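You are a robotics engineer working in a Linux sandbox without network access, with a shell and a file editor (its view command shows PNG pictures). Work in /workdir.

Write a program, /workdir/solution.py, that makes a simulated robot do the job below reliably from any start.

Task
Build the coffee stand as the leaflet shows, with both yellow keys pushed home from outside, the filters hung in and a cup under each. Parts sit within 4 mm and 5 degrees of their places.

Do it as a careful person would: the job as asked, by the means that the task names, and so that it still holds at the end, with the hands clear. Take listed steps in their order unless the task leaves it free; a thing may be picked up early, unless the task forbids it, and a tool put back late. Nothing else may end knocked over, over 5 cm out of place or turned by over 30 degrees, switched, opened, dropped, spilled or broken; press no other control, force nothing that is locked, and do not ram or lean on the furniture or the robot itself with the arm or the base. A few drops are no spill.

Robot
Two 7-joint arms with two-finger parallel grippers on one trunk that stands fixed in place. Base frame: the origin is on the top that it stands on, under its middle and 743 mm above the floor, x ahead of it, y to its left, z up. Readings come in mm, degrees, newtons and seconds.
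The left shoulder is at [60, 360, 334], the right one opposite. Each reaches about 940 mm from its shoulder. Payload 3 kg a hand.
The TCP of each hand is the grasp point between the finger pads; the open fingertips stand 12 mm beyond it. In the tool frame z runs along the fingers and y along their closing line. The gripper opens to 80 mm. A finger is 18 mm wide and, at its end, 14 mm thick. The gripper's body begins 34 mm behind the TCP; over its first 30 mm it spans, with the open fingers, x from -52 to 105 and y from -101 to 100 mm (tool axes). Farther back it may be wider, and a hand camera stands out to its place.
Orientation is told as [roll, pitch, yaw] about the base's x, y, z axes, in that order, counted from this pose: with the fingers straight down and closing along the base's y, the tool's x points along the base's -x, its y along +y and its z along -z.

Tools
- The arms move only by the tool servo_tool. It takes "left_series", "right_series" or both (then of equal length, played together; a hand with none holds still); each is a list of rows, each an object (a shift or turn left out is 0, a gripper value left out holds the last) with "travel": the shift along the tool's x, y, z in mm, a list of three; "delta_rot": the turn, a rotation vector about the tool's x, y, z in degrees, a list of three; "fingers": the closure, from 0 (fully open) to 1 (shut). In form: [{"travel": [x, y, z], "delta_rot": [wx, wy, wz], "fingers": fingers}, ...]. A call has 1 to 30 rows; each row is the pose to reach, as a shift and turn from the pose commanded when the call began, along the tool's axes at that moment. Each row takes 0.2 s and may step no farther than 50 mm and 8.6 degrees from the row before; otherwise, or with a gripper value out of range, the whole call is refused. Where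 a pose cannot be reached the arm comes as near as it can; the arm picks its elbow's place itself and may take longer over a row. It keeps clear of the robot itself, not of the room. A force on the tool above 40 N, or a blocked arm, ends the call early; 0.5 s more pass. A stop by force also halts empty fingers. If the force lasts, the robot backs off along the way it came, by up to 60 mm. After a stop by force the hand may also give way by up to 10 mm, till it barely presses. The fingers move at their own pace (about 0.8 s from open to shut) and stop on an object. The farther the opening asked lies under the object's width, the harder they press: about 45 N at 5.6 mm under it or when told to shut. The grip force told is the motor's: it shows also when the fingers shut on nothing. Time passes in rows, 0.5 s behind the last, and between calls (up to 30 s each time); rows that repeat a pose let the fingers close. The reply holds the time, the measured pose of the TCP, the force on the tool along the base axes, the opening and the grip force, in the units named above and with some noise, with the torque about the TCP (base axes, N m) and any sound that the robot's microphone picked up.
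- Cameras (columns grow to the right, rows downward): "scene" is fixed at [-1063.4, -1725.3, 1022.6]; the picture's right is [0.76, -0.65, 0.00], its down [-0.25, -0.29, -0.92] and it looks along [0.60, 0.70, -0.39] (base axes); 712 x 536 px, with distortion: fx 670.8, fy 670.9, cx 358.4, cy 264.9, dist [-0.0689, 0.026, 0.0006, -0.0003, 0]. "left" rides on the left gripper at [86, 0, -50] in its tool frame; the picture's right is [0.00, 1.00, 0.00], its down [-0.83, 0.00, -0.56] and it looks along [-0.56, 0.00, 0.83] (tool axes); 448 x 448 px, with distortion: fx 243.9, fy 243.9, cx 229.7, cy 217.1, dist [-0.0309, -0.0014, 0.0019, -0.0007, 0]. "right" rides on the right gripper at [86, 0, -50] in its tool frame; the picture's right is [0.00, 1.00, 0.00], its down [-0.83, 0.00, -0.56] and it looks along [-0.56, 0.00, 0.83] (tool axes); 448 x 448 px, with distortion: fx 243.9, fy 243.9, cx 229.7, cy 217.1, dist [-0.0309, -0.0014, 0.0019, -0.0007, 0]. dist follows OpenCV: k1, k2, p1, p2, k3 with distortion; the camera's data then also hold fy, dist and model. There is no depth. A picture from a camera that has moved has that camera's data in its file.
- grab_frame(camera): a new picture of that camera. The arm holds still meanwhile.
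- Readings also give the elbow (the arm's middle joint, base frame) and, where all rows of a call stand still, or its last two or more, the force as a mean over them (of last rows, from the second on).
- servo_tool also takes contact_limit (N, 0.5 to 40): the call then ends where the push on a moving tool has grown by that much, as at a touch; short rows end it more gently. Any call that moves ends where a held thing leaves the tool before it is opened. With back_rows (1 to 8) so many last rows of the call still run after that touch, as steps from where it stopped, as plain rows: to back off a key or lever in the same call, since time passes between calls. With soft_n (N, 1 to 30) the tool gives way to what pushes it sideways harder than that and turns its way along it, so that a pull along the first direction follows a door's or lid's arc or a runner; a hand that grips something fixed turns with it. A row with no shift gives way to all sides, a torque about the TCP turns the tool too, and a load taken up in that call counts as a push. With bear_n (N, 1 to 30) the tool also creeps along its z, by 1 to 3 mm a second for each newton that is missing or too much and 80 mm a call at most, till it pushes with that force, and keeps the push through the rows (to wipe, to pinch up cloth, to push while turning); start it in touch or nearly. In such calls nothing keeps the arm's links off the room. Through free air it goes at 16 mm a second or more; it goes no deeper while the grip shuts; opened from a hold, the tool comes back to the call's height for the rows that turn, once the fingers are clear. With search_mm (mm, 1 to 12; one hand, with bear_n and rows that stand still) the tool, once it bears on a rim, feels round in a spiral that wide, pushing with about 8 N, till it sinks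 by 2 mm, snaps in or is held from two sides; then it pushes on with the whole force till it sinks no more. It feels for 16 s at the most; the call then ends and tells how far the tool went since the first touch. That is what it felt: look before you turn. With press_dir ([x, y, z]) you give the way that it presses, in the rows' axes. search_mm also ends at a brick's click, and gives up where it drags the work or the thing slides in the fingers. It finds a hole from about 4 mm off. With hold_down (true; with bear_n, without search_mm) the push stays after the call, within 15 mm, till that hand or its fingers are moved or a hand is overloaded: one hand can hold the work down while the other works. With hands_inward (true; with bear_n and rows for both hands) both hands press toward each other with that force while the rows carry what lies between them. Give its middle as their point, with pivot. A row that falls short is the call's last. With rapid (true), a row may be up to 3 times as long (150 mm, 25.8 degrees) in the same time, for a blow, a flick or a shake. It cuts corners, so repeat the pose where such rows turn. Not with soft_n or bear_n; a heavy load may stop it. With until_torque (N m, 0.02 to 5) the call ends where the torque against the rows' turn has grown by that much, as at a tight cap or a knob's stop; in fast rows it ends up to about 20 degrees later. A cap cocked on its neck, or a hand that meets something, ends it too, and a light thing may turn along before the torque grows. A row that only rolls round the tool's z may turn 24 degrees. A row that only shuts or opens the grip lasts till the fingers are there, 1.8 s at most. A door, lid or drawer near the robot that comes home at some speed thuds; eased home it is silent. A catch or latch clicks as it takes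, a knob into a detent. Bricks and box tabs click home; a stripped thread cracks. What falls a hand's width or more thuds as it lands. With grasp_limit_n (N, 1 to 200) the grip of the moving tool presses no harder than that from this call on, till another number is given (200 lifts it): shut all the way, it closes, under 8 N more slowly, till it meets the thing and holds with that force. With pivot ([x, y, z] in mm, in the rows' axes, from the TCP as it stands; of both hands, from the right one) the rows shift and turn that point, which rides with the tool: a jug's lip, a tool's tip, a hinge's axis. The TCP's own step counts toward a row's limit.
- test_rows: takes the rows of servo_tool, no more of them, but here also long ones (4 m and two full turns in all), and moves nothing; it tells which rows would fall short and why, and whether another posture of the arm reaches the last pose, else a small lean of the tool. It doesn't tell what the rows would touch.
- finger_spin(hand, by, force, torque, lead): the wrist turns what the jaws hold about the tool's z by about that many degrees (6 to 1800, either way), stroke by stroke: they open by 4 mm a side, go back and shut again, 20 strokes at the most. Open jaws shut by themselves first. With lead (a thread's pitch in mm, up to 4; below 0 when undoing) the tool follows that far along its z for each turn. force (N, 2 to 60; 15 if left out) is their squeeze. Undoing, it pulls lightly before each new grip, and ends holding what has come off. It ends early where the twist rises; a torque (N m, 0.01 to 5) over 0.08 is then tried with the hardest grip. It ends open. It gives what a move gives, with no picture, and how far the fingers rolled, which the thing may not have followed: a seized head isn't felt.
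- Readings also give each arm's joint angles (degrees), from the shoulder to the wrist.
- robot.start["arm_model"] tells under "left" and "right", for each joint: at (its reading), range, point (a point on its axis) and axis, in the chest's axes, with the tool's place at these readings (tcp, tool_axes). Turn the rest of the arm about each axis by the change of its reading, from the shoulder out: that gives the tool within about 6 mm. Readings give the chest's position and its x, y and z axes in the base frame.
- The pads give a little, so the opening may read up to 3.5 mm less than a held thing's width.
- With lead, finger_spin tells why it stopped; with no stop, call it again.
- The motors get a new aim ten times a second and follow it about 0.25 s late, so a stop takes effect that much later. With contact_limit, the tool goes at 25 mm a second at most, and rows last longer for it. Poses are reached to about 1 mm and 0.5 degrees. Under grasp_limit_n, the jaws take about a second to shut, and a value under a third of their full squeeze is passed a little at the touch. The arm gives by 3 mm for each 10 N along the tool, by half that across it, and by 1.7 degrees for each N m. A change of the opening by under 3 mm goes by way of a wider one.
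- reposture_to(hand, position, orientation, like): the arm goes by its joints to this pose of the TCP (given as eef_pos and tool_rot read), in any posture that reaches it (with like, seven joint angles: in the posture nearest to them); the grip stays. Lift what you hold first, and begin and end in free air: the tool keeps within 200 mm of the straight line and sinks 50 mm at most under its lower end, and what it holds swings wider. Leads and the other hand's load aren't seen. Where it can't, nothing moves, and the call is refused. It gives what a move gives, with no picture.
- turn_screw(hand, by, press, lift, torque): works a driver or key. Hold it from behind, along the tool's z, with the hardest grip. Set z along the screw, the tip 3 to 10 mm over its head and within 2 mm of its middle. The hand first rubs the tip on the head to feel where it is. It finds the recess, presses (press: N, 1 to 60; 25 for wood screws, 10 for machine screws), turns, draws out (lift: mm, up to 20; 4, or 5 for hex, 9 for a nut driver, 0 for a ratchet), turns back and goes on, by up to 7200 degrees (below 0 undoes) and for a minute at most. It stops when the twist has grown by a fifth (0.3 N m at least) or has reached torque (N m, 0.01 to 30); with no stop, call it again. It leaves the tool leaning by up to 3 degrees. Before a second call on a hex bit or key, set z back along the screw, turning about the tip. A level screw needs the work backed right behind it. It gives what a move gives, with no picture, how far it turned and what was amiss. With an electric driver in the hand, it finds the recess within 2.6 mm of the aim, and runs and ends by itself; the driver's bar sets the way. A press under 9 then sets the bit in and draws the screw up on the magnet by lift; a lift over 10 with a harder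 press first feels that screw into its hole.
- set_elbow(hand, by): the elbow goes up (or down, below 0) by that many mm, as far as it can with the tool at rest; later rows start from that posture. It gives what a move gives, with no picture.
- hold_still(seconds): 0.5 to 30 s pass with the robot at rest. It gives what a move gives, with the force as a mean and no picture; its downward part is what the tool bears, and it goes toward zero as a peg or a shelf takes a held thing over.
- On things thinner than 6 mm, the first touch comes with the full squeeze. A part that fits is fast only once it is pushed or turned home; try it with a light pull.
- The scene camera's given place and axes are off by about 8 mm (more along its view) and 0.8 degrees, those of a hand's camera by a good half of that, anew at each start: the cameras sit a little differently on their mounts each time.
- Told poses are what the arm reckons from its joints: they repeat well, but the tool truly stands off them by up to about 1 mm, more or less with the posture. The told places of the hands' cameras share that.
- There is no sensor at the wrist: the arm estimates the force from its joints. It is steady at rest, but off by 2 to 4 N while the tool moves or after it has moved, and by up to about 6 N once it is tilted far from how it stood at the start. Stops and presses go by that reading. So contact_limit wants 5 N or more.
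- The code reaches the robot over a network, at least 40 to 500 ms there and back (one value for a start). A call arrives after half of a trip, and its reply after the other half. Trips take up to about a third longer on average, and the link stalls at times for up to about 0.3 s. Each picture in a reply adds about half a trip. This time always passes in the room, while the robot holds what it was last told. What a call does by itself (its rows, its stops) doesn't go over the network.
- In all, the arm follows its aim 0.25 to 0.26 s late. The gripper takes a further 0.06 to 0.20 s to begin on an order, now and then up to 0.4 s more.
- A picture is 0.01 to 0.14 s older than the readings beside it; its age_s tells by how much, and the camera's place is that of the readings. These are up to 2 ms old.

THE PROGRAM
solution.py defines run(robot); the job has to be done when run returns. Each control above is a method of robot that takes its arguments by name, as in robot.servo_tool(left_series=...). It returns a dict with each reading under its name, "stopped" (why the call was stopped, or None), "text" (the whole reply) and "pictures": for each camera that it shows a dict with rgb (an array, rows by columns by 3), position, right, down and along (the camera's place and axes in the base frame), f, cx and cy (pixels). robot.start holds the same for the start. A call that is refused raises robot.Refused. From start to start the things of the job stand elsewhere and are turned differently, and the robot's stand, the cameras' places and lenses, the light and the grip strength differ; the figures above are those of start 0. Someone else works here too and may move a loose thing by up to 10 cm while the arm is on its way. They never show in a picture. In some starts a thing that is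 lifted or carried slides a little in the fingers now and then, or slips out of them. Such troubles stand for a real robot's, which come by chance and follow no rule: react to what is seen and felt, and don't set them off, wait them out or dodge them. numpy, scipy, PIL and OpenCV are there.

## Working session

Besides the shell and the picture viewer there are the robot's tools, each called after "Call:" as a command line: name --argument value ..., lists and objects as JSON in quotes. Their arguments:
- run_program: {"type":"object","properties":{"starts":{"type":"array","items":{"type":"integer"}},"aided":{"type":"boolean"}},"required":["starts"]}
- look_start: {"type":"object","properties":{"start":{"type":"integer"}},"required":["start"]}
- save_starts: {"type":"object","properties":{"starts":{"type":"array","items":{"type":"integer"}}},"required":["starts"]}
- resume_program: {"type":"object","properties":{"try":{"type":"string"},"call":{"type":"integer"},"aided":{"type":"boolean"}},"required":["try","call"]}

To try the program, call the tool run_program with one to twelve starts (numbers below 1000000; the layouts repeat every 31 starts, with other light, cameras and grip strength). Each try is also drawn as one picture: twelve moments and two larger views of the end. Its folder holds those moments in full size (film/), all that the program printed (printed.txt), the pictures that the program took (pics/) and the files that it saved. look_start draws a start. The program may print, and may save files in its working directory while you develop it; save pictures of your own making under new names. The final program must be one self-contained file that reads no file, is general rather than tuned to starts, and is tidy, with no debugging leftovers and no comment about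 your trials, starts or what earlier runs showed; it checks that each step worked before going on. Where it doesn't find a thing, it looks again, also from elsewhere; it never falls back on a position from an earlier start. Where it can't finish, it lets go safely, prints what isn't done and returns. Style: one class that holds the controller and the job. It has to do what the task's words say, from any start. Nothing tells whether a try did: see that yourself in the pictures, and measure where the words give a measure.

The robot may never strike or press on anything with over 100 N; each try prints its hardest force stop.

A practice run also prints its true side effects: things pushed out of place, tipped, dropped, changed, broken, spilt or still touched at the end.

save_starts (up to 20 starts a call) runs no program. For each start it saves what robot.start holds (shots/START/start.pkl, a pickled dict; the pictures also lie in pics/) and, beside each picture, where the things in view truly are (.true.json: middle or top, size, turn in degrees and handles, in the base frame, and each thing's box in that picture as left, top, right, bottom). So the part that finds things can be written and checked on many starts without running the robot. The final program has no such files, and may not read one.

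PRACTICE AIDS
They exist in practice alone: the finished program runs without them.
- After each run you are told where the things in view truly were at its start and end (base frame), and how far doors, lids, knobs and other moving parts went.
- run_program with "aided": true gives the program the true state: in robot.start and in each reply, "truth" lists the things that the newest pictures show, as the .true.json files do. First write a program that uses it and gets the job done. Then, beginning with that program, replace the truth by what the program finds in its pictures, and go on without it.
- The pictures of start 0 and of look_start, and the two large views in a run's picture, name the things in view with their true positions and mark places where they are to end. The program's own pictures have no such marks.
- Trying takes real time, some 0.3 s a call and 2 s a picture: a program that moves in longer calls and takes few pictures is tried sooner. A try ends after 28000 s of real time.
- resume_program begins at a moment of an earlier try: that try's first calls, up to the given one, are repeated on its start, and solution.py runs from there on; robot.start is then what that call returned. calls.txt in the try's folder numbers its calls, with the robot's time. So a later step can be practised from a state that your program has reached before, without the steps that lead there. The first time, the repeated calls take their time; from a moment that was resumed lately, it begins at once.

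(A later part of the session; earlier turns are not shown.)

```bash
cd /workdir; wc src/*.py; cat src/00_head.py src/10_shapes.py
```

```text
    86    308   2669 src/00_head.py
   302   2193  15471 src/10_shapes.py
   116   1093   7062 src/15_grasps.py
   115    999   6705 src/20_class.py
   222   1535  13623 src/30_fit.py
   367   2656  23056 src/40_find.py
   170   1335  10893 src/50_arm.py
   350   2865  23075 src/60_plan.py
   106    585   5485 src/70_move.py
   178   1163  10451 src/80_look.py
   267   1501  14165 src/85_hands.py
   135    738   6389 src/90_job.py
  2414  16971 139044 total
"""Builds the two-cup coffee stand: uprights, cups, filter board, keys, filters.

The parts are found with the hand cameras by fitting their shapes to the pictures. Grasps and
paths are planned against those shapes, joints are closed by feel, and every step is checked.
Lengths are in mm, forces in N; poses are 4 x 4 matrices in the robot's base frame.
"""
import contextlib
import copy
import functools
import itertools
from types import SimpleNamespace as Record

import cv2
import numpy as np
from scipy.spatial.transform import Rotation


# ---------------------------------------------------------------------------------- poses

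def pose(position=(0, 0, 0), rotation=np.eye(3)):
    matrix = np.eye(4)
    matrix[:3, :3], matrix[:3, 3] = rotation, position
    return matrix


def shift(x=0.0, y=0.0, z=0.0):
    return pose((x, y, z))


def turn(axes, *degrees):
    angles = degrees if len(degrees) > 1 else degrees[0]
    return pose(rotation=Rotation.from_euler(axes, angles, degrees=True).as_matrix())


def twist(step):
    """The pose of a shift step[:3] and a rotation vector step[3:] in radians."""
    return pose(step[:3], Rotation.from_rotvec(step[3:]).as_matrix())


def inverse(matrix):
    return pose(-matrix[:3, 3] @ matrix[:3, :3], matrix[:3, :3].T)


def carry(matrix, points):
    return np.asarray(points, float) @ matrix[:3, :3].T + matrix[:3, 3]


def moved(matrix, vector):
    return pose(matrix[:3, 3] + vector, matrix[:3, :3])


def gap(first, second):
    """The distance and the angle in degrees between two poses."""
    angle = Rotation.from_matrix(first[:3, :3].T @ second[:3, :3]).magnitude()
    return np.linalg.norm(first[:3, 3] - second[:3, 3]), np.degrees(angle)


def blend(first, second, share):
    spin = Rotation.from_matrix(first[:3, :3].T @ second[:3, :3]).as_rotvec()
    return pose(first[:3, 3] + share * (second[:3, 3] - first[:3, 3]),
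                first[:3, :3] @ Rotation.from_rotvec(share * spin).as_matrix())


def heading(matrix, axis=0):
    return np.degrees(np.arctan2(matrix[1, axis], matrix[0, axis]))


def roll_pitch_yaw(matrix):
    yaw = heading(matrix)
    rest = turn('z', -yaw) @ matrix
    return np.degrees([np.arctan2(-rest[1, 2], rest[1, 1]), np.arctan2(-rest[2, 0], rest[0, 0])]).tolist() + [float(yaw)]


def unit(vectors):
    return vectors / np.maximum(np.linalg.norm(vectors, axis=-1, keepdims=True), 1e-9)


def ramp(values, low, high):
    return np.clip((values - low) / (high - low), 0, 1)


def lattice(*axes):
    """Every combination of the values on the axes, one to a row."""
    return np.stack(np.meshgrid(*axes, indexing='ij'), -1).reshape(-1, len(axes)).astype(float)


# --------------------------------------------------------------------------------- shapes

def box(low, high, frame=np.eye(4)):
    low, high = np.minimum(low, high), np.maximum(low, high)
    return Record(frame=frame @ pose((low + high) / 2), half=(high - low) / 2, profile=None)


def shell(profile, half, frame=np.eye(4)):
    """All within `half` of a line of (radius, height) points that is spun about z."""
    return Record(frame=frame, half=half, profile=np.array(profile, float))


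def solid_distance(solid, points):
    """The signed distance to a solid from points that are given one to a column."""
    local = solid.frame[:3, :3].T @ (points - solid.frame[:3, 3:])
    if solid.profile is None:
        over = np.abs(local) - solid.half[:, None]
        return np.sqrt((np.maximum(over, 0) ** 2).sum(0)) + np.minimum(over.max(0), 0)
    out, up = np.diff(solid.profile, axis=0).T[..., None]
    radius, height = np.hypot(local[0], local[1]) - solid.profile[:-1, :1], local[2] - solid.profile[:-1, 1:]
    along = np.clip((radius * out + height * up) / (out ** 2 + up ** 2), 0, 1)
    return np.sqrt(((radius - along * out) ** 2 + (height - along * up) ** 2).min(0)) - solid.half


def shape_distance(body, points):
    """The signed distance from points, given in a shape's frame, to that shape."""
    points = np.ascontiguousarray(points.T)
    distance = np.min([solid_distance(solid, points) for solid in body.solids], axis=0)
    for hole in body.holes:
        distance = np.maximum(distance, -solid_distance(hole, points))
    return distance


def corners(solid):
    signs = lattice(*[(-1, 1)] * 3)
    if solid.profile is None:
        return carry(solid.frame, signs * solid.half)
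    radius, heights = solid.profile[:, 0].max(), solid.profile[:, 1]
    half = np.array([radius, radius, np.ptp(heights) / 2]) + solid.half
    return carry(solid.frame, signs * half + [0, 0, (heights.min() + heights.max()) / 2])


def ring(x, radius, z):
    angles = np.linspace(0, 2 * np.pi, 49)
    return np.c_[x + radius * np.cos(angles), radius * np.sin(angles), np.full(49, z)]


def frame_line(x, half_x, half_y, z):
    return [(x + a * half_x, b * half_y, z) for a, b in ((1, 1), (-1, 1), (-1, -1), (1, -1), (1, 1))]


def resample(line, step):
    """Evenly spaced points on a line through corners, and its direction at each."""
    line = np.array(line, float)
    reach = np.r_[0, np.cumsum(np.linalg.norm(np.diff(line, axis=0), axis=1))]
    places = np.arange(step / 2, reach[-1], step)
    piece = np.searchsorted(reach, places) - 1
    directions = unit(np.diff(line, axis=0))[piece]
    return line[piece] + directions * (places - reach[piece])[:, None], directions


def shape(solids, holes=(), lines=(), tubes=(), spun=None):
    """A body with what pictures show of it: sharp edges, round bars and a profile spun about z."""
    hull = np.vstack([corners(solid) for solid in solids])
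    samples = [(*resample(line, 0.5), 0) for line in lines]
    samples += [(*resample(line, 0.5), side * radius) for line, radius in tubes for side in (-1, 1)]
    samples = samples or [(hull, hull, 0)]
    return Record(solids=solids, holes=holes, low=hull.min(0), high=hull.max(0),
                  points=np.vstack([s[0] for s in samples]),
                  directions=np.vstack([s[1] for s in samples]),
                  radii=np.vstack([np.full((len(s[0]), 1), s[2]) for s in samples]),
                  spun=spun and resample(spun, 0.5))


def outline(body, eye):
    """Points and directions of a shape's edges as seen from an eye in the shape's frame."""
    points = [body.points + body.radii * unit(np.cross(body.directions, body.points - eye))]
    directions = [body.directions]
    if body.spun:
        profile, slope = body.spun
        cosine = (profile[:, 0] - slope[:, 0] / slope[:, 1] * (profile[:, 1] - eye[2])) / np.hypot(*eye[:2])
        seen = np.abs(cosine) < 0.9
        for side in (-1, 1):
            angle = np.arctan2(eye[1], eye[0]) + side * np.arccos(cosine[seen])
            around = np.c_[np.cos(angle), np.sin(angle), np.ones(len(angle))]
            points.append(around * profile[seen][:, [0, 0, 1]])
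            directions.append(around * slope[seen][:, [0, 0, 1]])
    return np.vstack(points), np.vstack(directions)


SIDES = (-1, 1)
MORTISE_X, SEAT_X = 125.0, 52.0         # from the stand's middle to an upright and to a cup
BASE_TOP, SEAT_Z, TENON = 30.0, 27.0, 20.0
SHOULDER_Z, BOARD_TOP = 200.0, 214.0    # the filter board's underside and top in the stand
ALONG_X = turn('y', 90)                 # spins a profile about x instead of z
SHEET = turn('y', -58)                  # the leaflet's face: x up the sheet, z out of it
BAG = [(30.8, -1), (29, -15), (26.5, -35), (21, -55), (17.3, -70), (10.7, -79), (3, -85.3)]
HANDLE = [(29, 0, 49), (43, 0, 47.5), (46.5, 0, 42.5), (46.5, 0, 27), (41, 0, 20.5), (29, 0, 17)]    # of a cup
BASE_RIM = resample(frame_line(0, 155, 65, 7), 10)[0]
GRIP_X, GRIP_Z, GRIP_RADIUS = (60.0, 106.0), 8.7, 6.9   # the green grip of a filter


def base_shape():
    mortises = [box((s * MORTISE_X - 7.5, -18.5, 9), (s * MORTISE_X + 7.5, 18.5, 40)) for s in SIDES]
    seats = [shell([(0, SEAT_Z + 5), (26, SEAT_Z + 5)], 5, shift(s * SEAT_X)) for s in SIDES]
    lines = [frame_line(0, 155, 65, BASE_TOP)]
    lines += [frame_line(s * MORTISE_X, 7.5, 18.5, BASE_TOP) for s in SIDES]
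    return shape([box((-155, -65, 0), (155, 65, BASE_TOP))], mortises + seats, lines)


def board_shape():
    holes = [box((s * MORTISE_X - 7.5, -16.5, -9), (s * MORTISE_X + 7.5, 16.5, 23)) for s in SIDES]
    holes += [shell([(0, -9), (0, 23)], 34, shift(s * SEAT_X)) for s in SIDES]
    lines = [frame_line(0, 155, 50, 14)] + [ring(s * SEAT_X, 34, 14) for s in SIDES]
    lines += [frame_line(s * MORTISE_X, 7.5, 16.5, 14) for s in SIDES]
    return shape([box((-155, -50, 0), (155, 50, 14))], holes, lines)


def upright_shape():
    """Lying flat, x runs from its foot to its head, and z through its thickness. Both faces are painted."""
    solids = [box((0, -18, -7), (20, 18, 7)), box((20, -25, -7), (190, 25, 7)),
              box((190, -16, -7), (228, 16, 7))]
    half = [(3, 17.8), (20, 17.8), (20, 24.4), (190, 24.4), (190, 15.8), (222, 15.8)]
    lines = [[(x, s * y, z) for x, y in half] for s in SIDES for z in (-7, 7)]
    lines += [frame_line(209, 5, 5.5, z) for z in (-7, 7)]
    lines += [[(x, -14, s * z), (x, 14, s * z)] for x, z in ((0, 6), (228, 5.5)) for s in SIDES]
    lines += [ring(105 + s * x, 2.6, z) for x in (21, 41, 61) for s in SIDES for z in (-7, 7)]
    lines += [ring(105, 2.2, z) for z in (-7, 7)]
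    lines += [[(105 + s * x, -17, z), (105 + s * x, 17, z)] for x in (72.3, 73.5) for s in SIDES for z in (-7, 7)]
    return shape(solids, [box((204, -5.5, -9), (214, 5.5, 9))], lines)


def key_shape():
    """The origin lies under the head's front; x runs along the shank to the tip."""
    solids = [box((-20, -8, 0), (0, 8, 22)), box((0, -5, 0), (24, 5, 9)), box((24, -4, 0), (34, 4, 7))]
    lines = [frame_line(-10, 10, 8, 22), [(34, -3, 6), (34, 3, 6)]]
    lines += [[(1, s * 5, 9), (24, s * 5, 9), (34, s * 3, 6)] for s in SIDES]
    lines += [[(x, s * 8, 3), (x, s * 8, 20)] for x in (-20, 0) for s in SIDES]
    lines += [frame_line(-10, 10, 8, 0.4)] + [[(1, s * 5, 0.4), (24, s * 5, 0.4)] for s in SIDES]
    return shape(solids, (), lines)


def cup_shape():
    """The handle points along x."""
    solids = [shell([(0, 1.5), (24, 1.5), (26.2, 4), (26.2, 56.3)], 1.5), box((27, -2.5, 16), (48.5, 2.5, 50))]
    tubes = [(ring(0, 26.7, 56.3), 1.5), (HANDLE, 2.8)]
    return shape(solids, (), [ring(0, 24.2, 0.2), ring(0, 26, 1.5), ring(0, 24.3, 5)], tubes, [(27.7, 8), (27.7, 52)])


def filter_shape():
    """The origin is the middle of the rim's underside; the handle points along x."""
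    near, far = GRIP_X
    solids = [shell([(r - 1.5, z + 0.5) for r, z in BAG] + [(0, -84)], 1.5),
              shell([(32, 2.5), (37.5, 2.5)], 2.5),
              shell([(0, 41), (0, near)], 1.5, shift(z=5) @ ALONG_X),
              shell([(0, near + 7.5), (0, far - 7)], GRIP_RADIUS, shift(z=GRIP_Z) @ ALONG_X)]
    tubes = [(ring(0, 37.5, 2.5), 2.5), (ring(0, 32, 2.5), 2.5),
             ([(near + 3, 0, GRIP_Z), (far - 5, 0, GRIP_Z)], GRIP_RADIUS)]
    tubes += [([(x, -2 * y, GRIP_Z - 2 * z), (x, 2 * y, GRIP_Z + 2 * z)], 6.5)
              for x in (near + 6.5, far - 6.5) for y, z in ((1, 0), (0, 1))]
    return shape(solids, (), (), tubes, BAG)


def rack_shape():
    solids = [box((-110, -45, 88), (110, 45, 100)), box((-110, -50, 0), (110, 50, 12))]
    solids += [box((s * 110, -45, 0), (s * 98, 45, 100)) for s in SIDES]
    holes = [shell([(0, 80), (0, 110)], 34, shift(s * SEAT_X)) for s in SIDES]
    lines = [frame_line(0, 110, 45, 100)] + [ring(s * SEAT_X, 34, 100) for s in SIDES]
    return shape(solids, holes, lines)


def leaflet_shape():
    """The origin is the middle of the sheet's lower edge; x points away from the reader."""
    solids = [box((0, -212, -8), (313, 212, 0), SHEET), box((0, -212, 0), (200, 212, 6)),
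              box((25, -212, 0), (200, 212, 35)), box((95, -212, 0), (200, 212, 145))]
    return shape(solids, (), [carry(SHEET, frame_line(156, 156, 210, 0))])


def trunk_shape():
    """What stands fixed on the table: the camera mast and the feet of both arms."""
    solids = [shell([(0, 0), (0, 55)], 52, shift(-25)), box((-140, -35, 55), (32, 35, 105)),
              shell([(0, 90), (0, 900)], 26, shift(-5) @ turn('y', -9))]
    for side in SIDES:
        solids += [box((-102, side * 266, 0), (70, side * 454, 80)),
                   shell([(0, 0), (0, 85)], 72, shift(56, side * 360)),
                   shell([(0, 100), (0, 330)], 60, shift(60, side * 360))]
    return shape(solids)


def hand_solids(opening):
    """The gripper with its camera, in the tool frame."""
    solids = [box((-20, -103, -100), (20, 103, -34)), box((-53, -17, -83), (-20, 17, -44)),
              box((-13, -14, -26), (13, 14, 2), shift(86, 0, -50) @ turn('y', -34)),
              box((0, -5, -5), (65, 5, 5), shift(25, 0, -98) @ turn('y', -24))]
    for side in SIDES:
        face = side * opening / 2
        solids += [box((-9, face, -5), (9, face + side * 14, 12)),
                   box((-9.5, face + side * 9, -14), (9.5, face + side * 20, -5)),
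                   box((-10.5, face + side * 14, -34), (10.5, face + side * 27, -14))]
    return solids


def surface(body, step):
    """Points about `step` apart on a shape's surface."""
    points = lattice(*[np.linspace(low, high, int((high - low) / step) + 2) for low, high in zip(body.low, body.high)])
    points = points[np.abs(shape_distance(body, points)) < 0.6 * step]
    for _ in range(2):
        slope = [shape_distance(body, points + d) - shape_distance(body, points - d) for d in 0.1 * np.eye(3)]
        points = points - unit(np.transpose(slope)) * shape_distance(body, points)[:, None]
    return points


def hand_balls(opening):
    return hand_cover(int(round(opening)))


@functools.cache
def hand_cover(opening):
    """The hand up to the wrist as points in the tool frame, with the room that each needs."""
    balls = [(x, y, -88, 17) for x in (-17, 17) for y in (-30, 0, 30)]
    balls += [(0, 0, z, 48) for z in (-145, -175, -205, -235, -255)]
    balls += [(-r, s * r, z, 27) for r in (32, 50) for z in (-130, -142) for s in SIDES]
    balls += [(0, s * 55, -122, 22) for s in SIDES]
    for i, solid in enumerate(hand_solids(opening)):
        points = surface(shape([solid]), 11 if i < 4 else 6)
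        balls += list(np.c_[points, np.full(len(points), 2.5 if i < 4 else 0)])
    return np.array(balls)


@functools.cache
def load_points(kind):
    return surface(SHAPES[kind], dict(key=6, cup=8, filter=8, leaflet=25, trunk=25).get(kind, 11))


@functools.cache
def colour_probes(kind):
    """Points within a shape, where its colour shows, and points just around it."""
    body, chance = SHAPES[kind], np.random.default_rng(0)
    points = chance.uniform(body.low - 12, body.high + 12, (20000, 3))
    depth = shape_distance(COLOURED.get(kind, body), points)
    level = (np.abs(points[:, 2] - (body.low[2] + body.high[2]) / 2) < 4) | (kind not in ('upright', 'board'))
    return points[depth < -1.5][:40], points[(depth > 5) & (depth < 10) & level][:50]


def pad_edges(opening):
    """The edges of both dark finger pads, with the direction that leads off the pad."""
    edges = []
    for side in SIDES:
        inner, outer = side * (opening / 2 + 3), side * (opening / 2 + 8.5)
        edges += [([(9, inner, 12), (9, outer, 12)], (0, 0, 1)),
                  ([(9, outer, 11), (9, outer, -4)], (0, side, 0)),
                  ([(8, outer, -5), (-8, outer, -5)], (0, side, 0)),
                  ([(-9, outer, -5), (-9, inner, -5)], (-1, 0, 0))]
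    samples = [(*resample(line, 1.5), away) for line, away in edges]
    return (np.vstack([s[0] for s in samples]), np.vstack([s[1] for s in samples]),
            np.vstack([np.tile(s[2], (len(s[0]), 1)) for s in samples]))


SHAPES = dict(base=base_shape(), board=board_shape(), upright=upright_shape(), key=key_shape(),
              cup=cup_shape(), filter=filter_shape(), rack=rack_shape(), leaflet=leaflet_shape(),
              trunk=trunk_shape(), bowl=shape(cup_shape().solids[:1]),
              handle=shape(cup_shape().solids[1:], tubes=[(HANDLE, 2.8)]),
              stroke=shape([box((-40, -105, -190), (40, 105, -34)), box((-55, -20, -190), (112, 20, -34)),
                            shell([(0, -150), (0, -380)], 60)]),            # the room that a hand needs to come in
              beyond=shape([box((212, -330, 0), (500, 330, 1400))]),        # the post behind the leaflet
              clutter=shape([box((140, -900, 0), (900, 600, 270)),          # where anything may stand, unseen
                             box((790, -900, 0), (900, 600, 1400))]))
COLOURED = dict(upright=shape([box((28, -21, -7), (182, 21, 7))]),  # where a thing's colour is, if not all over it
                cup=shape([shell([(0, 24), (0, 34)], 27)]), filter=shape(SHAPES['filter'].solids[-1:]))


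def part(kind, placed):
    """A thing in the room; `seat` tells its place in the stand once it is there."""
    return Record(identity=object(), kind=kind, pose=placed, seat=None, in_hand=None, sure=True, checked=False,
                  shifts=0, match=0.0, seen=0)


def points_of(thing):
    return carry(thing.pose, load_points(thing.kind))


def distance_to(things, points, reach):
    """The signed distance from each point to the nearest thing, or `reach` where that is less."""
    reach = np.broadcast_to(reach, len(points)).astype(float)
    nearest = reach.copy()
    if not len(points):
        return nearest
    points = np.ascontiguousarray(points.T)
    low, high = points.min(1) - reach.max(), points.max(1) + reach.max()
    for thing in things:
        body, spin = SHAPES[thing.kind], thing.pose[:3, :3]
        centre, half = (body.low + body.high) / 2, (body.high - body.low) / 2
        middle, extent = carry(thing.pose, centre), np.abs(spin) @ half
        if (middle + extent < low).any() or (middle - extent > high).any():
            continue
        local = spin.T @ (points - middle[:, None])
        near = np.flatnonzero((np.abs(local) - half[:, None]).max(0) < np.maximum(nearest, 0))
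        if len(near):
            nearest[near] = np.minimum(nearest[near], shape_distance(body, local[:, near].T + centre))
    return nearest
```

```bash
cd /workdir; cat src/15_grasps.py src/20_class.py src/30_fit.py
```

```text
# --------------------------------------------------------------------------------- grasps

DOWN = turn('y', 180)       # the tool at roll, pitch and yaw zero
UP = np.array([0, 0, 1.0])


def grasp(frame, width, cost, opening=None, seats=True):
    """A way to hold a thing: the tool's pose in the thing's frame, and the width between the pads.

    With `seats` false, it serves only to move the thing about the table.
    """
    return Record(pose=frame, width=width, cost=cost, opening=opening or min(width + 24, 80), seats=seats)


def from_above(x, tilts, floor=0.0):
    """Tool poses that close across x with the fingertips just over the floor, leaning along x."""
    for tilt, yaw in itertools.product(tilts, (0, 180)):
        height = floor + 1.8 + 12 * np.cos(np.radians(tilt)) + 9 * np.sin(np.radians(abs(tilt)))
        yield shift(x, 0, height) @ turn('y', tilt) @ turn('z', yaw) @ DOWN, tilt, yaw


def bridge_grasps(floor, width, tilts):
    """The fingers go into the two round holes and take the bridge between them."""
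    return [grasp(turn('z', 90) @ frame, width, abs(tilt) / 40, 60) for frame, tilt, _ in from_above(0, tilts, floor)]


def upright_grasps(_):
    """A lean toward the head, with the camera toward the foot, shows the tenon best."""
    return [grasp(frame, 50 if x < 190 else 32, abs(x - 90) / 60 + abs(tilt - 32) / 60, seats=yaw == 0 and x < 150)
            for x in (32, 60, 90, 115, 140, 165, 204, 219)
            for frame, tilt, yaw in from_above(x, (-45, -35, -20, 0, 12, 24, 34, 45), floor=-7)]


def cup_grasps(up):
    """Around its body; where it only has to be moved, also by its wall, by its foot or, lying, from above."""
    around = [grasp(turn('z', yaw) @ shift(z=42) @ turn('y', tilt) @ DOWN @ shift(z=-3 * (abs(tilt) > 40)), 55.5, abs(tilt) / 40)
              for yaw in range(0, 360, 10) for tilt in (0, -15, 15, -30, 30, -45, 45)]
    by_wall = [grasp(turn('z', yaw) @ shift(0, 26.5 * side, 50) @ DOWN, 3, 1.5, 24, False)
               for yaw in range(0, 360, 15) for side in SIDES]
    by_foot = [grasp(turn('z', yaw) @ shift(z=16) @ turn('y', tilt) @ shift(z=-3), 55.5, 1, seats=False)
               for yaw in range(0, 360, 10) for tilt in (-45, 45)]
    across = [grasp(shift(z=30) @ turn('z', np.degrees(np.arctan2(up[1], up[0])) + roll) @ turn('y', tilt)
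                    @ turn('z', yaw) @ DOWN @ shift(z=-6), 55.5, 1, seats=False)
              for roll in (0, -15, 15, -30, 30) for tilt in (60, 75, 90, 105, 120, 135) for yaw in (0, 180)]
    return by_foot if up[2] < -0.5 else around + by_wall + (across if up[2] < 0.5 else [])


def key_grasps(up):
    """Across its head; where it only has to be moved or stood up, also by the head's front and back."""
    across = [grasp(frame, 16, abs(tilt) / 40 + 0.3 * (yaw == 0), 34)
              for frame, tilt, yaw in from_above(-12, (0, -15, 15, -30, 30, -40, 40, -48, 48))]
    lengthwise = [grasp(shift(-10, 0, 12) @ turn('x', roll) @ shift(z=10.8 + abs(roll) / 17) @ turn('z', yaw) @ DOWN,
                        20, 1 + abs(roll) / 40, 40, False)
                  for roll in (0, -20, 20, -35, 35, -45, 45, -52, 52) for yaw in (90, -90)]
    by_corner = [grasp(shift(-10, 0, 11) @ turn('y', tilt) @ shift(z=10) @ turn('z', yaw) @ DOWN, 16, 1, 34, False)
                 for tilt in (45, 52, 128, 135) for yaw in (0, 180)]
    by_top = [grasp(shift(-12, 0, 22) @ turn('y', tilt) @ turn('z', yaw) @ DOWN, 16, 3, 34, False)
              for tilt in (-54, 54) for yaw in (0, 180)]
    return across + lengthwise + (by_corner if up[2] < 0.7 else by_top)


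def pinches():
    """From above, around the back of a key's head and the far face of the tenon that it goes through."""
    return [grasp(shift(-3) @ turn('z', 90) @ frame, 34, abs(tilt) / 40, 68)
            for frame, tilt, _ in from_above(0, (0, -12, 12, -24, 24), floor=9.7)]


def filter_grasps(up):
    """By the green grip; where the filter only has to be moved, also by its ring, its rim or its bag."""
    upmost = np.degrees(np.arctan2(-up[1], up[2]))
    rolls = [0] + [s * roll for roll in (7, 14, 22, 32, 45, 60, 75, 90, 110, 130, 150, 170) for s in SIDES]
    by_grip = [grasp(shift(x, 0, GRIP_Z) @ turn('x', upmost + roll) @ turn('y', tilt) @ turn('z', yaw) @ DOWN
                     @ shift(z=-depth), 13.5, abs(tilt) / 60 + abs(x - 76) / 40 + depth / 8, 30)
               for x in (76, 92) for roll in rolls for depth in (3, 7)
               for tilt in (-50, -35, -20, -10, 0, 10, 20, 35, 50) for yaw in (0, 180)]
    by_ring = [grasp(turn('z', around) @ shift(44, 0, 2.5) @ turn('y', 90) @ turn('z', yaw) @ DOWN, 5, 3, 22, False)
               for around in range(0, 360, 15) for yaw in (90, -90)]
    by_rim = [grasp(turn('z', around) @ shift(0, 35, 4) @ turn('y', tilt) @ turn('z', yaw) @ DOWN, 13.5, 3, 28, False)
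              for around in range(0, 360, 15) for tilt in (0, -20, 20, -40, 40) for yaw in (0, 180)]
    by_bag = [grasp(turn('z', around) @ shift(z=-25) @ turn('y', 90 + tilt) @ turn('z', yaw) @ DOWN @ shift(z=-6),
                    55, 3, 76, False) for around in range(0, 360, 15) for tilt in (0, 20, 40, 60) for yaw in (0, 180)]
    return by_grip + by_ring + by_rim + by_bag


GRASPS = dict(upright=upright_grasps, cup=cup_grasps, key=key_grasps, filter=filter_grasps,
              board=lambda _: bridge_grasps(0, 38, (0, -12, 12, -24, 24)),
              rack=lambda _: bridge_grasps(80, 38, (0, -15, 15, -30, 30, -42, 42, -50, 50)),
              base=lambda _: bridge_grasps(SEAT_Z - 1, 43, (0, -12, 12, -24, 24)))


def spot(placed, way, cost=0.0, place=None, side=None, final=False, after=None):
    """A goal: a pose and the way to it as offsets. One in the stand has a `place` and a `side` in it."""
    return Record(identity=object(), pose=placed, way=way, cost=cost, place=place, side=side, final=final,
                  after=placed if after is None else after)


def sides_of(kind):
    return SIDES[:LOOKS[kind].count]


def lying(kind, turned=np.eye(4), settled=None, cost=0.0):
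    """How a thing is put on the table, and how it lies `after` it is let go."""
    placed = turned @ pose(-(SHAPES[kind].low + SHAPES[kind].high) / 2)
    placed[2, 3] -= carry(placed, load_points(kind))[:, 2].min()
    if settled is None:
        return Record(pose=placed, after=placed, cost=cost)
    after = lying(kind, settled).pose
    tip = [0, 0, SHAPES[kind].low[2]]
    return Record(pose=placed, after=moved(after, (carry(placed, tip) - carry(after, tip)) * [1, 1, 0]), cost=cost)


LYING = {kind: [lying(kind)] for kind in ('upright', 'cup', 'board', 'key', 'rack')}    # the proper way is the first
LYING['cup'] += [lying('cup', turn('zy', s * 57, 90)) for s in SIDES] + [lying('cup', turn('x', 180))]
LYING['key'] += [lying('key', turn(*way)) for way in (('x', 90), ('x', -90), ('y', -90), ('x', 180))]
LYING['filter'] = [lying('filter', turn('xy', s * roll, dip), turn('xy', s * 71.4, 20), cost)
                   for roll, dip, cost in ((71.4, 20, 0), (71.4, 20, 0), (55, 12, 0.6), (40, 6, 1.2)) for s in SIDES]
HANDS = ('left', 'right')
MOUNT = pose((86, 0, -50), Rotation.from_matrix(
    [[0, -0.8268, -0.5625], [1, 0, 0], [0, -0.5625, 0.8268]]).as_matrix())   # a hand's camera
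FLAT = np.array([1.0, 1, 0, 0, 0, 1])               # how a thing on a level top is free to move
HELD = np.array([1, 0.04, 1, 0.03, 1, 0.03])        # and how one between the pads is
SLID = np.array([1, 0.04, 0.3, 0.005, 0.008, 0.005])    # or one that is too small to show its turn
GRIPPED = np.array([1, 0.3, 1, 1, 1, 0.3])          # or one that is held by a round bar
FIRM = np.array([0.03, 0.03, 0, 0, 0, 0.004])       # and the stand, whose place is well known
FREE = np.ones(6)
REST = np.radians([0, 0, 0, 120, 0, 60, -20])       # the posture that the arms are drawn to
PARKED = np.radians([-85, -28, 0, 128, 0, 80, -20])  # an arm that waits, turned outward
EASE = np.array([0.3, 0.6, 1.0, 0.3, 0.7, 0.5, 0.1])  # how strongly each joint is drawn to it
POSTURE_SEEDS = np.radians([[0, 0, 0, 120, 0, 60, 50], [0, 0, 0, 120, 0, 60, -140],
                            [-45, 20, 60, 120, -60, 70, -45], [45, 20, -60, 120, 60, 70, -45],
                            [70, 45, -80, 150, 90, 60, -45], [-90, 65, 85, 150, -58, 90, -140],     # for places near by
                            [0, 0, 0, 150, -145, 10, 50], [0, 0, 0, 150, 145, 10, -140]])
HOVER = 90.0                                        # from this far the hand comes in to a grasp
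LOWERING = [HOVER * UP, 25 * UP]                    # the way on which a thing is put on the table
AROUND = [(0, 0)] + [carry(turn('z', way), (far, 0, 0))[:2]     # the places at which an opening is felt for
                     for far, first in ((2.2, 0), (3.9, 30), (4.5, 0)) for way in range(first, 360, 60)]
ASIDE = dict(key=3, cup=3, filter=3, board=3.5, upright=4, rack=6)   # the cost of putting a thing aside
BRIEF, FAIR, THOROUGH = 25, 70, 400                 # how many grasps are weighed for a move
DETOUR = 3.0                                        # the cost of one more move
ASKEW = (180, 160, 200, 140, 220, 25, -25, 45, -45)    # turns at which a filter may hang for a while
STEPS = ('base', 'upright', 'cup', 'board', 'key', 'filter')        # the leaflet's order
TABLE = ((-50, 850), (-830, 560))                   # the spans of x and y in which things are sought
SURVEY = [('left', (330, 60, 450), 24, 0), ('left', (330, -30, 400), 15, 70),    # the camera's place, pitch and yaw
          ('left', (330, 300, 450), 24, 0), ('left', (300, 220, 400), 0, -80),
          ('right', (330, -170, 450), 24, 0), ('right', (300, -250, 420), 10, -80),
          ('right', (330, -430, 450), 24, 0), ('right', (400, -430, 420), 0, 0),
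          ('right', (300, -380, 400), 0, 80), ('right', (480, -620, 450), 34, 0),
          ('right', (330, -660, 450), 24, 0), ('right', (150, -660, 450), 28, -70)]


def looks(count, colour, least, top=0, rest=0, band=15, yaws=(0,), freedom=FLAT, mark=None, held=0.7):
    """How a kind of thing is found: by its colour at height `top`, lying with its origin at `rest`.

    At `least` that share of its edges has to show, and as a rule the share `held` shows in the hand.
    Its `mark` is the colour that tells it from others.
    """
    return Record(count=count, colour=colour, least=least, top=top, rest=rest, band=band, yaws=yaws,
                  freedom=freedom, mark=mark or colour, held=held)


LOOKS = dict(base=looks(1, 'wood', 0.4, 30, yaws=range(0, 180, 3)),
             board=looks(1, 'wood', 0.4, 14, yaws=range(0, 180, 3)),
             rack=looks(1, 'tan', 0.3, 100, yaws=range(0, 180, 4)),
             leaflet=looks(1, 'white', 0.4, 3, band=25, yaws=range(0, 180, 3)),
             cup=looks(2, 'white', 0.45, 57, band=10),
             upright=looks(2, 'wood', 0.4, 14, rest=7, yaws=range(0, 180, 4), mark='paint', held=0.82),
             filter=looks(2, 'green', 0.55, freedom=FREE, held=0.5),
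             key=looks(2, 'yellow', 0.55, held=0.65))
ALIKE = dict(cup=('cup', 'leaflet'), key=('key', 'upright'), upright=('upright',),
             board=('base', 'upright'))             # the things whose colour may be taken for a kind's own
LEVELS = (0, 14, SEAT_Z, BASE_TOP, 100, BOARD_TOP)  # the heights of the tops that a thing may lie on


def ways_to_lay(thing):
    """A cup or key that has fallen over is turned most of the way up, and does the rest by itself.

    One that is upside down gets there by way of its side. Where there is no room for that, it is only shifted.
    """
    ways, up = LYING[thing.kind], thing.pose[2, :3]
    if thing.kind not in ('cup', 'key') or up[2] > 0.7:
        return ways if thing.kind == 'filter' else ways[:1]
    aims = [pose(rotation=way.pose[:3, :3]) for way in (ways[:1] if up[2] > -0.5 else ways[1:-1])]
    turned = [lying(thing.kind, aim @ twist(np.r_[0, 0, 0, 0.35 * unit(np.cross(up, aim[2, :3]))]), aim) for aim in aims]
    return turned + [lying(thing.kind, pose(rotation=max(ways, key=lambda way: way.pose[2, :3] @ up).pose[:3, :3]), cost=1)]


def merit(thing):
    """How much of the views a fitted thing explains: its matched edge points, less those that aren't.

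    Upside down, which is rare, it counts less.
    """
    return (thing.match * (thing.seen + 15) - 0.35 * thing.seen) * (0.8 if thing.pose[2, 2] < -0.7 else 1)


def plain(thing):
    """Whether a fitted thing is beyond doubt."""
    return thing.match > LOOKS[thing.kind].least + 0.2


def toll(thing):
    """The cost of putting a thing aside; it grows each time."""
    return ASIDE[thing.kind] * (1 + thing.shifts)


Setback = RuntimeError      # a step went wrong, and has to be tried anew


class CoffeeStand:
    """The controller for both arms, and the job."""
    chatty = False  #DEV
    def note(self, *a): pass  #DEV
    def checkpoint(self): pass  #DEV

    def __init__(self, robot):
        self.robot = robot
        self.state = robot.start
        self.things = [part('trunk', np.eye(4))]
        self.mount = {hand: MOUNT for hand in HANDS}
        self.table_tint = {}
        self.arms = {hand: self.arm_model(hand) for hand in HANDS}
        self.held = {hand: None for hand in HANDS}
        self.grip = {}                  # how far each hand was open when it took hold
        self.failures = []              # the grasps that went wrong
        self.sited = False              # whether the base's site is chosen
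        self.reviews = 0
        self.top = np.zeros((0, 2))     # points well within the table's top
        self.site = None                # where the base is still to go
        self.rack_home = None           # where the rack is to go back to
        self.front = np.array([-1.0, -0.01, 0])
        self.chance = np.random.default_rng(0)

    # ------------------------------------------------------------------------- pictures

    def tool(self, hand):
        return pose(self.state[hand + '_eef_pos']) @ turn('xyz', *self.state[hand + '_tool_rot']) @ DOWN

    def make_view(self, hand, picture):
        rgb = np.ascontiguousarray(picture['rgb'])
        shade = cv2.cvtColor(rgb.astype(np.float32), cv2.COLOR_RGB2YCrCb) * np.float32([1, 2.5, 2.5])
        shade *= 100 / max(float(np.median(shade[:280, :, 0])), 30)
        return Record(hand=hand, tool=self.tool(hand), opening=self.state[hand + '_opening'], rgb=rgb,
                      shade=cv2.GaussianBlur(shade, (0, 0), 0.6), wobble=np.zeros(6), free=None, colours=None,
                      focal=np.array([picture['f'], picture.get('fy', picture['f'])]),
                      centre=np.array([picture['cx'], picture['cy']]),
                      lens=np.array(picture.get('dist', np.zeros(5)), float))

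    def camera(self, view):
        return view.tool @ self.mount[view.hand] @ twist(view.wobble)

    @staticmethod
    def pixels(view, local):
        """Where points, given in the camera's frame, show in the picture."""
        x, y = np.clip(local[:, :2] / np.maximum(local[:, 2:], 1), -2, 2).T
        k1, k2, p1, p2, k3 = view.lens
        square = x * x + y * y
        scale = 1 + square * (k1 + square * (k2 + square * k3))
        bent = np.c_[x * scale + 2 * p1 * x * y + p2 * (square + 2 * x * x),
                     y * scale + 2 * p2 * x * y + p1 * (square + 2 * y * y)]
        return np.where(local[:, 2:] > 1, bent * view.focal + view.centre, -1e4)

    def project(self, view, points):
        return self.pixels(view, carry(inverse(self.camera(view)), points))

    def rays(self, view, pixels):
        matrix = np.r_[np.c_[np.diag(view.focal), view.centre], [[0, 0, 1]]]
        flat = cv2.undistortPoints(np.array(pixels, float).reshape(-1, 1, 2), matrix, view.lens)[:, 0]
        return unit(np.c_[flat, np.ones(len(flat))]) @ self.camera(view)[:3, :3].T

    @staticmethod
    def sample(image, pixels):
        """The picture's values at pixels of any array shape."""
        flat = pixels.reshape(-1, 2).astype(np.float32)
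        grid = np.resize(flat, (len(flat) // 1024 + 1, 1024, 2))
        values = cv2.remap(image, grid, None, cv2.INTER_LINEAR)
        return values.reshape(-1, *image.shape[2:])[:len(flat)].reshape(*pixels.shape[:-1], *image.shape[2:])

    def in_picture(self, view, pixels):
        """Which pixels lie within the picture and clear of the gripper."""
        if view.free is None:
            view.free = np.zeros(view.rgb.shape[:2], np.uint8)
            view.free[4:-4, 4:-4] = 1
            body, _, _, _, *fingers = hand_solids(view.opening)
            pieces = [corners(box((-20, y, -50), (20, y + 30, -33))) for y in range(-105, 105, 30)]
            pieces += [np.r_[corners(a), corners(b)] for a, b in zip(fingers, fingers[1:])
                       if a.frame[1, 3] * b.frame[1, 3] > 0]
            for piece in pieces:
                spots = self.pixels(view, carry(inverse(self.mount[view.hand]), piece))
                hull = cv2.convexHull(spots.round().astype(np.int32))
                cv2.fillConvexPoly(view.free, hull, 0)
                cv2.polylines(view.free, [hull], True, 0, 9)
        column, row = np.clip(pixels.round().astype(int), 0, np.array(view.free.shape[::-1]) - 1).T
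        return view.free[row, column] > 0

    def in_sight(self, view, points, things):
        """Which points are neither out of the picture nor behind one of the things."""
        seen = self.in_picture(view, self.project(view, points))
        rays = self.camera(view)[:3, 3] - points[seen]
        steps = np.r_[1.5, 3, 5, 7, np.arange(10, 60, 4), np.arange(60, 330, 7)]
        within = steps < np.linalg.norm(rays, axis=1)[:, None] - 10
        probes = points[seen][:, None] + unit(rays)[:, None] * steps[:, None]
        hit = np.zeros(within.shape, bool)
        limit = np.broadcast_to(np.where(steps < 10, -0.4, np.where(steps < 60, 0.0, 1.5)), within.shape)
        hit[within] = distance_to(things, probes[within], 2.0) < limit[within]
        seen[seen] = ~hit.any(1)
        return seen

    # -------------------------------------------------------------- fitting shapes to edges

    def visible_edges(self, thing, view, others):
        """A thing's edge points and directions, in its own frame, a few pixels apart in a view."""
        eye = carry(inverse(thing.pose), self.camera(view)[:3, 3])
        points, directions = outline(SHAPES[thing.kind], eye)
        spacing = 0.5 * view.focal[0] / np.linalg.norm(points - eye, axis=1)
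        apart = 5 if thing.kind in ('base', 'board', 'rack', 'leaflet') else 3
        keep = np.diff(np.cumsum(spacing) // apart, prepend=0) > 0
        points, directions = points[keep], directions[keep]
        lengthwise = np.abs((unit(points - eye) * directions).sum(1)) > 0.93
        seen = self.in_sight(view, carry(thing.pose, points), [thing] + others) & ~lengthwise
        return points[seen], directions[seen]

    def edge_profiles(self, view, local, directions, reach):
        """The picture's slope across each modelled edge, and how a shift in space moves that edge."""
        spots = self.pixels(view, local)
        along = unit(self.pixels(view, local + 0.5 * directions) - spots)
        across = along[:, ::-1] * [1, -1]
        steps = np.arange(-reach - 1, reach + 1.01, 0.5)
        grid = (spots[:, None, None] + steps[:, None, None] * across[:, None, None]
                + np.array([-1.2, 0, 1.2])[:, None] * along[:, None, None])
        profile = self.sample(view.shade, grid).mean(2)
        gradient = np.c_[across, -(across * local[:, :2]).sum(1) / local[:, 2]] * view.focal[0] / local[:, 2:]
        return np.linalg.norm(profile[:, 2:] - profile[:, :-2], axis=2), gradient

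    def match_edges(self, view, local, directions, reach):
        """How far across each modelled edge the picture's edge lies, with weight and gradient."""
        slope, gradient = self.edge_profiles(view, local, directions, reach)
        before, middle, after = slope[:, :-2], slope[:, 1:-1], slope[:, 2:]
        steps = np.arange(-reach, reach + 0.01, 0.5)
        peaks = (middle >= after) & (middle > before)
        best = np.arange(len(local)), np.argmax(peaks * middle * np.exp(-0.5 * (steps / reach) ** 2), 1)
        bend = np.maximum(2 * middle[best] - before[best] - after[best], 1e-6)
        error = np.where(peaks[best], steps[best[1]] + 0.25 * (after[best] - before[best]) / bend, 0)
        return error, peaks[best] * ramp(middle[best], 2, 10), gradient

    def pivot(self, thing):
        """The frame in which a thing's freedom is told: the tool that holds it, else its middle."""
        holder = self.holder(thing)
        return self.tool(holder) if holder else pose(carry(thing.pose, SHAPES[thing.kind].points.mean(0)))

    def holder(self, thing):
        return next((hand for hand in HANDS if self.held[hand] is thing), None)

    @staticmethod
    def leverage(pivot, camera, local, gradient):
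        """How shifts and turns in the pivot's frame move edges that are given in a camera's frame."""
        between = inverse(pivot) @ camera
        push = gradient @ between[:3, :3].T
        return np.c_[push, np.cross(carry(between, local), push)]

    def snap(self, thing, views, freedom, spread):
        """Tries many small moves of a thing, some `spread` mm wide, and makes the one that fits best."""
        body, pivot, reach, profiles, rows = SHAPES[thing.kind], self.pivot(thing), 14, [], []
        for view in views:
            points, directions = self.visible_edges(thing, view, self.besides(thing))
            if len(points):
                camera = self.camera(view)
                seen_at = inverse(camera) @ thing.pose
                local = carry(seen_at, points)
                slope, gradient = self.edge_profiles(view, local, directions @ seen_at[:3, :3].T, reach)
                peaks = (slope[:, 1:-1] >= slope[:, 2:]) & (slope[:, 1:-1] > slope[:, :-2])
                profiles.append(peaks * ramp(slope[:, 1:-1], 2, 16))
                rows.append(self.leverage(pivot, camera, local, gradient))
        if not rows:
            return
        profiles, rows = np.vstack(profiles).astype(np.float32), np.vstack(rows)
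        scale = freedom * np.repeat([1, 1 / np.linalg.norm(body.points.std(0))], 3)
        chance, best = np.random.default_rng(0), np.zeros((1, 6))
        for share, blur in ((0.6, 2.5), (0.35, 2), (0.2, 1.5), (0.1, 1.5), (0.05, 1.5)):
            smooth = cv2.GaussianBlur(profiles, (13, 1), blur)
            smooth[:, [0, -1]] = 0
            steps = np.r_[best, best[chance.integers(len(best), size=600)]
                          + chance.normal(0, share * spread, (600, 6)) * scale]
            columns = np.clip(2 * (steps @ rows.T + reach) + 0.5, 0, 4 * reach).astype(int)
            best = steps[np.argsort(-smooth[np.arange(len(rows)), columns].sum(1))[:8]]
        thing.pose = pivot @ twist(best[0]) @ inverse(pivot) @ thing.pose

    def refit(self, thing, views, freedom, spread=8):
        """Finds a thing's exact pose from a rough one."""
        self.snap(thing, views, freedom, spread)
        self.snap(thing, views, freedom, spread / 2)
        self.fit([thing], views, freedom, (2, 2, 2))

    def besides(self, *things):
        return [other for other in self.things if all(other is not thing for thing in things)]

    def fit(self, things, views, freedom=FLAT, reaches=(6, 4, 3, 2, 2), joined=False, calibrate=False, pads=False):
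        """Moves the things till their edges lie on those in the views, and rates the result.

        `freedom` tells, from 0 to 1, how free each shift and turn is; `joined` things move as one.
        With `calibrate`, the cameras' mounts are fitted too; the finger `pads` may serve as marks on the tool.
        """
        count = len(things)
        total = 6 * (count + 2 + len(views))
        stiffness = np.r_[np.tile(np.repeat([0.02, 5.0], 3) / (freedom + 1e-6) ** 2, count),
                          np.tile([0.01] * 3 + [1e4] * 3 if calibrate else [1e12] * 6, 2),
                          np.tile([3.0] * 3 + [4e5] * 3 if len(views) > 1 else [1e12] * 6, len(views))]
        slots = [0] * count if joined else list(range(count))
        pivots, gone = [self.pivot(things[slot]) for slot in slots], np.zeros(total)
        for stage, reach in enumerate(reaches):
            if stage % 3 == 0:
                edges = {(i, k): self.visible_edges(thing, view, self.besides(thing))
                         for i, view in enumerate(views) for k, thing in enumerate(things)}
            normal, pull, tally = np.diag(stiffness), -stiffness * gone, np.zeros((count, 2))
            for i, view in enumerate(views):
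                camera = self.camera(view)
                mount_at = 6 * (count + HANDS.index(view.hand)) + np.arange(6)
                targets = [(k, inverse(camera) @ thing.pose, *edges[i, k]) for k, thing in enumerate(things)]
                if pads:
                    targets.append((None, inverse(self.mount[view.hand]), *pad_edges(view.opening)[:2]))
                for k, seen_at, points, directions in targets:
                    if not len(points):
                        continue
                    local = carry(seen_at, points)
                    error, strength, gradient = self.match_edges(view, local, directions @ seen_at[:3, :3].T, reach)
                    weight = strength / (1 + (error / (0.15 + reach / 4)) ** 2)
                    rows, at = -np.c_[gradient, np.cross(local, gradient)], mount_at
                    if k is not None:
                        rows = np.c_[rows, rows, self.leverage(pivots[k], camera, local, gradient)]
                        at = np.r_[at, 6 * (count + 2 + i) + np.arange(6), 6 * slots[k] + np.arange(6)]
                        tally[k] += (strength * (np.abs(error) < np.maximum(1, 220 / local[:, 2]))).sum(), len(error)
                    normal[np.ix_(at, at)] += rows.T @ (rows * weight[:, None])
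                    pull[at] += rows.T @ (weight * error)
            steps = np.linalg.solve(normal, pull).reshape(-1, 6)
            gone += steps.ravel()
            for thing, pivot, step, (matched, seen) in zip(things, pivots, steps[slots], tally):
                thing.pose = pivot @ twist(step) @ inverse(pivot) @ thing.pose
                thing.match, thing.seen = matched / (seen + 15), seen
            for hand, step in zip(HANDS, steps[count:]):
                self.mount[hand] = self.mount[hand] @ twist(step * calibrate)
            for view, step in zip(views, steps[count + 2:]):
                view.wobble = view.wobble + step
        for view in views:
            view.wobble = np.zeros(6)

    def find_pads(self, hand, views, spread):
        """Shifts a camera on its hand, by `spread` at most, till the finger pads show where they are."""
        dark = np.log(np.median([cv2.GaussianBlur(v.rgb.max(2), (0, 0), 1) for v in views], axis=0) + 5)
        points, _, away = pad_edges(views[0].opening)
        outside, inside = (carry(inverse(self.mount[hand]), points + s * away) for s in (1.2, -1.2))
        grid = lattice(*[np.linspace(-far, far, 21) for far in (spread, spread, 1.5 * spread)])
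        off, on = (self.sample(dark.astype(np.float32), self.pixels(views[0], (side - grid[:, None]).reshape(-1, 3)))
                   .reshape(len(grid), -1) for side in (outside, inside))
        self.mount[hand] = self.mount[hand] @ pose(grid[np.argmax(np.clip(off - on, -0.5, 0.5).mean(1))])
```

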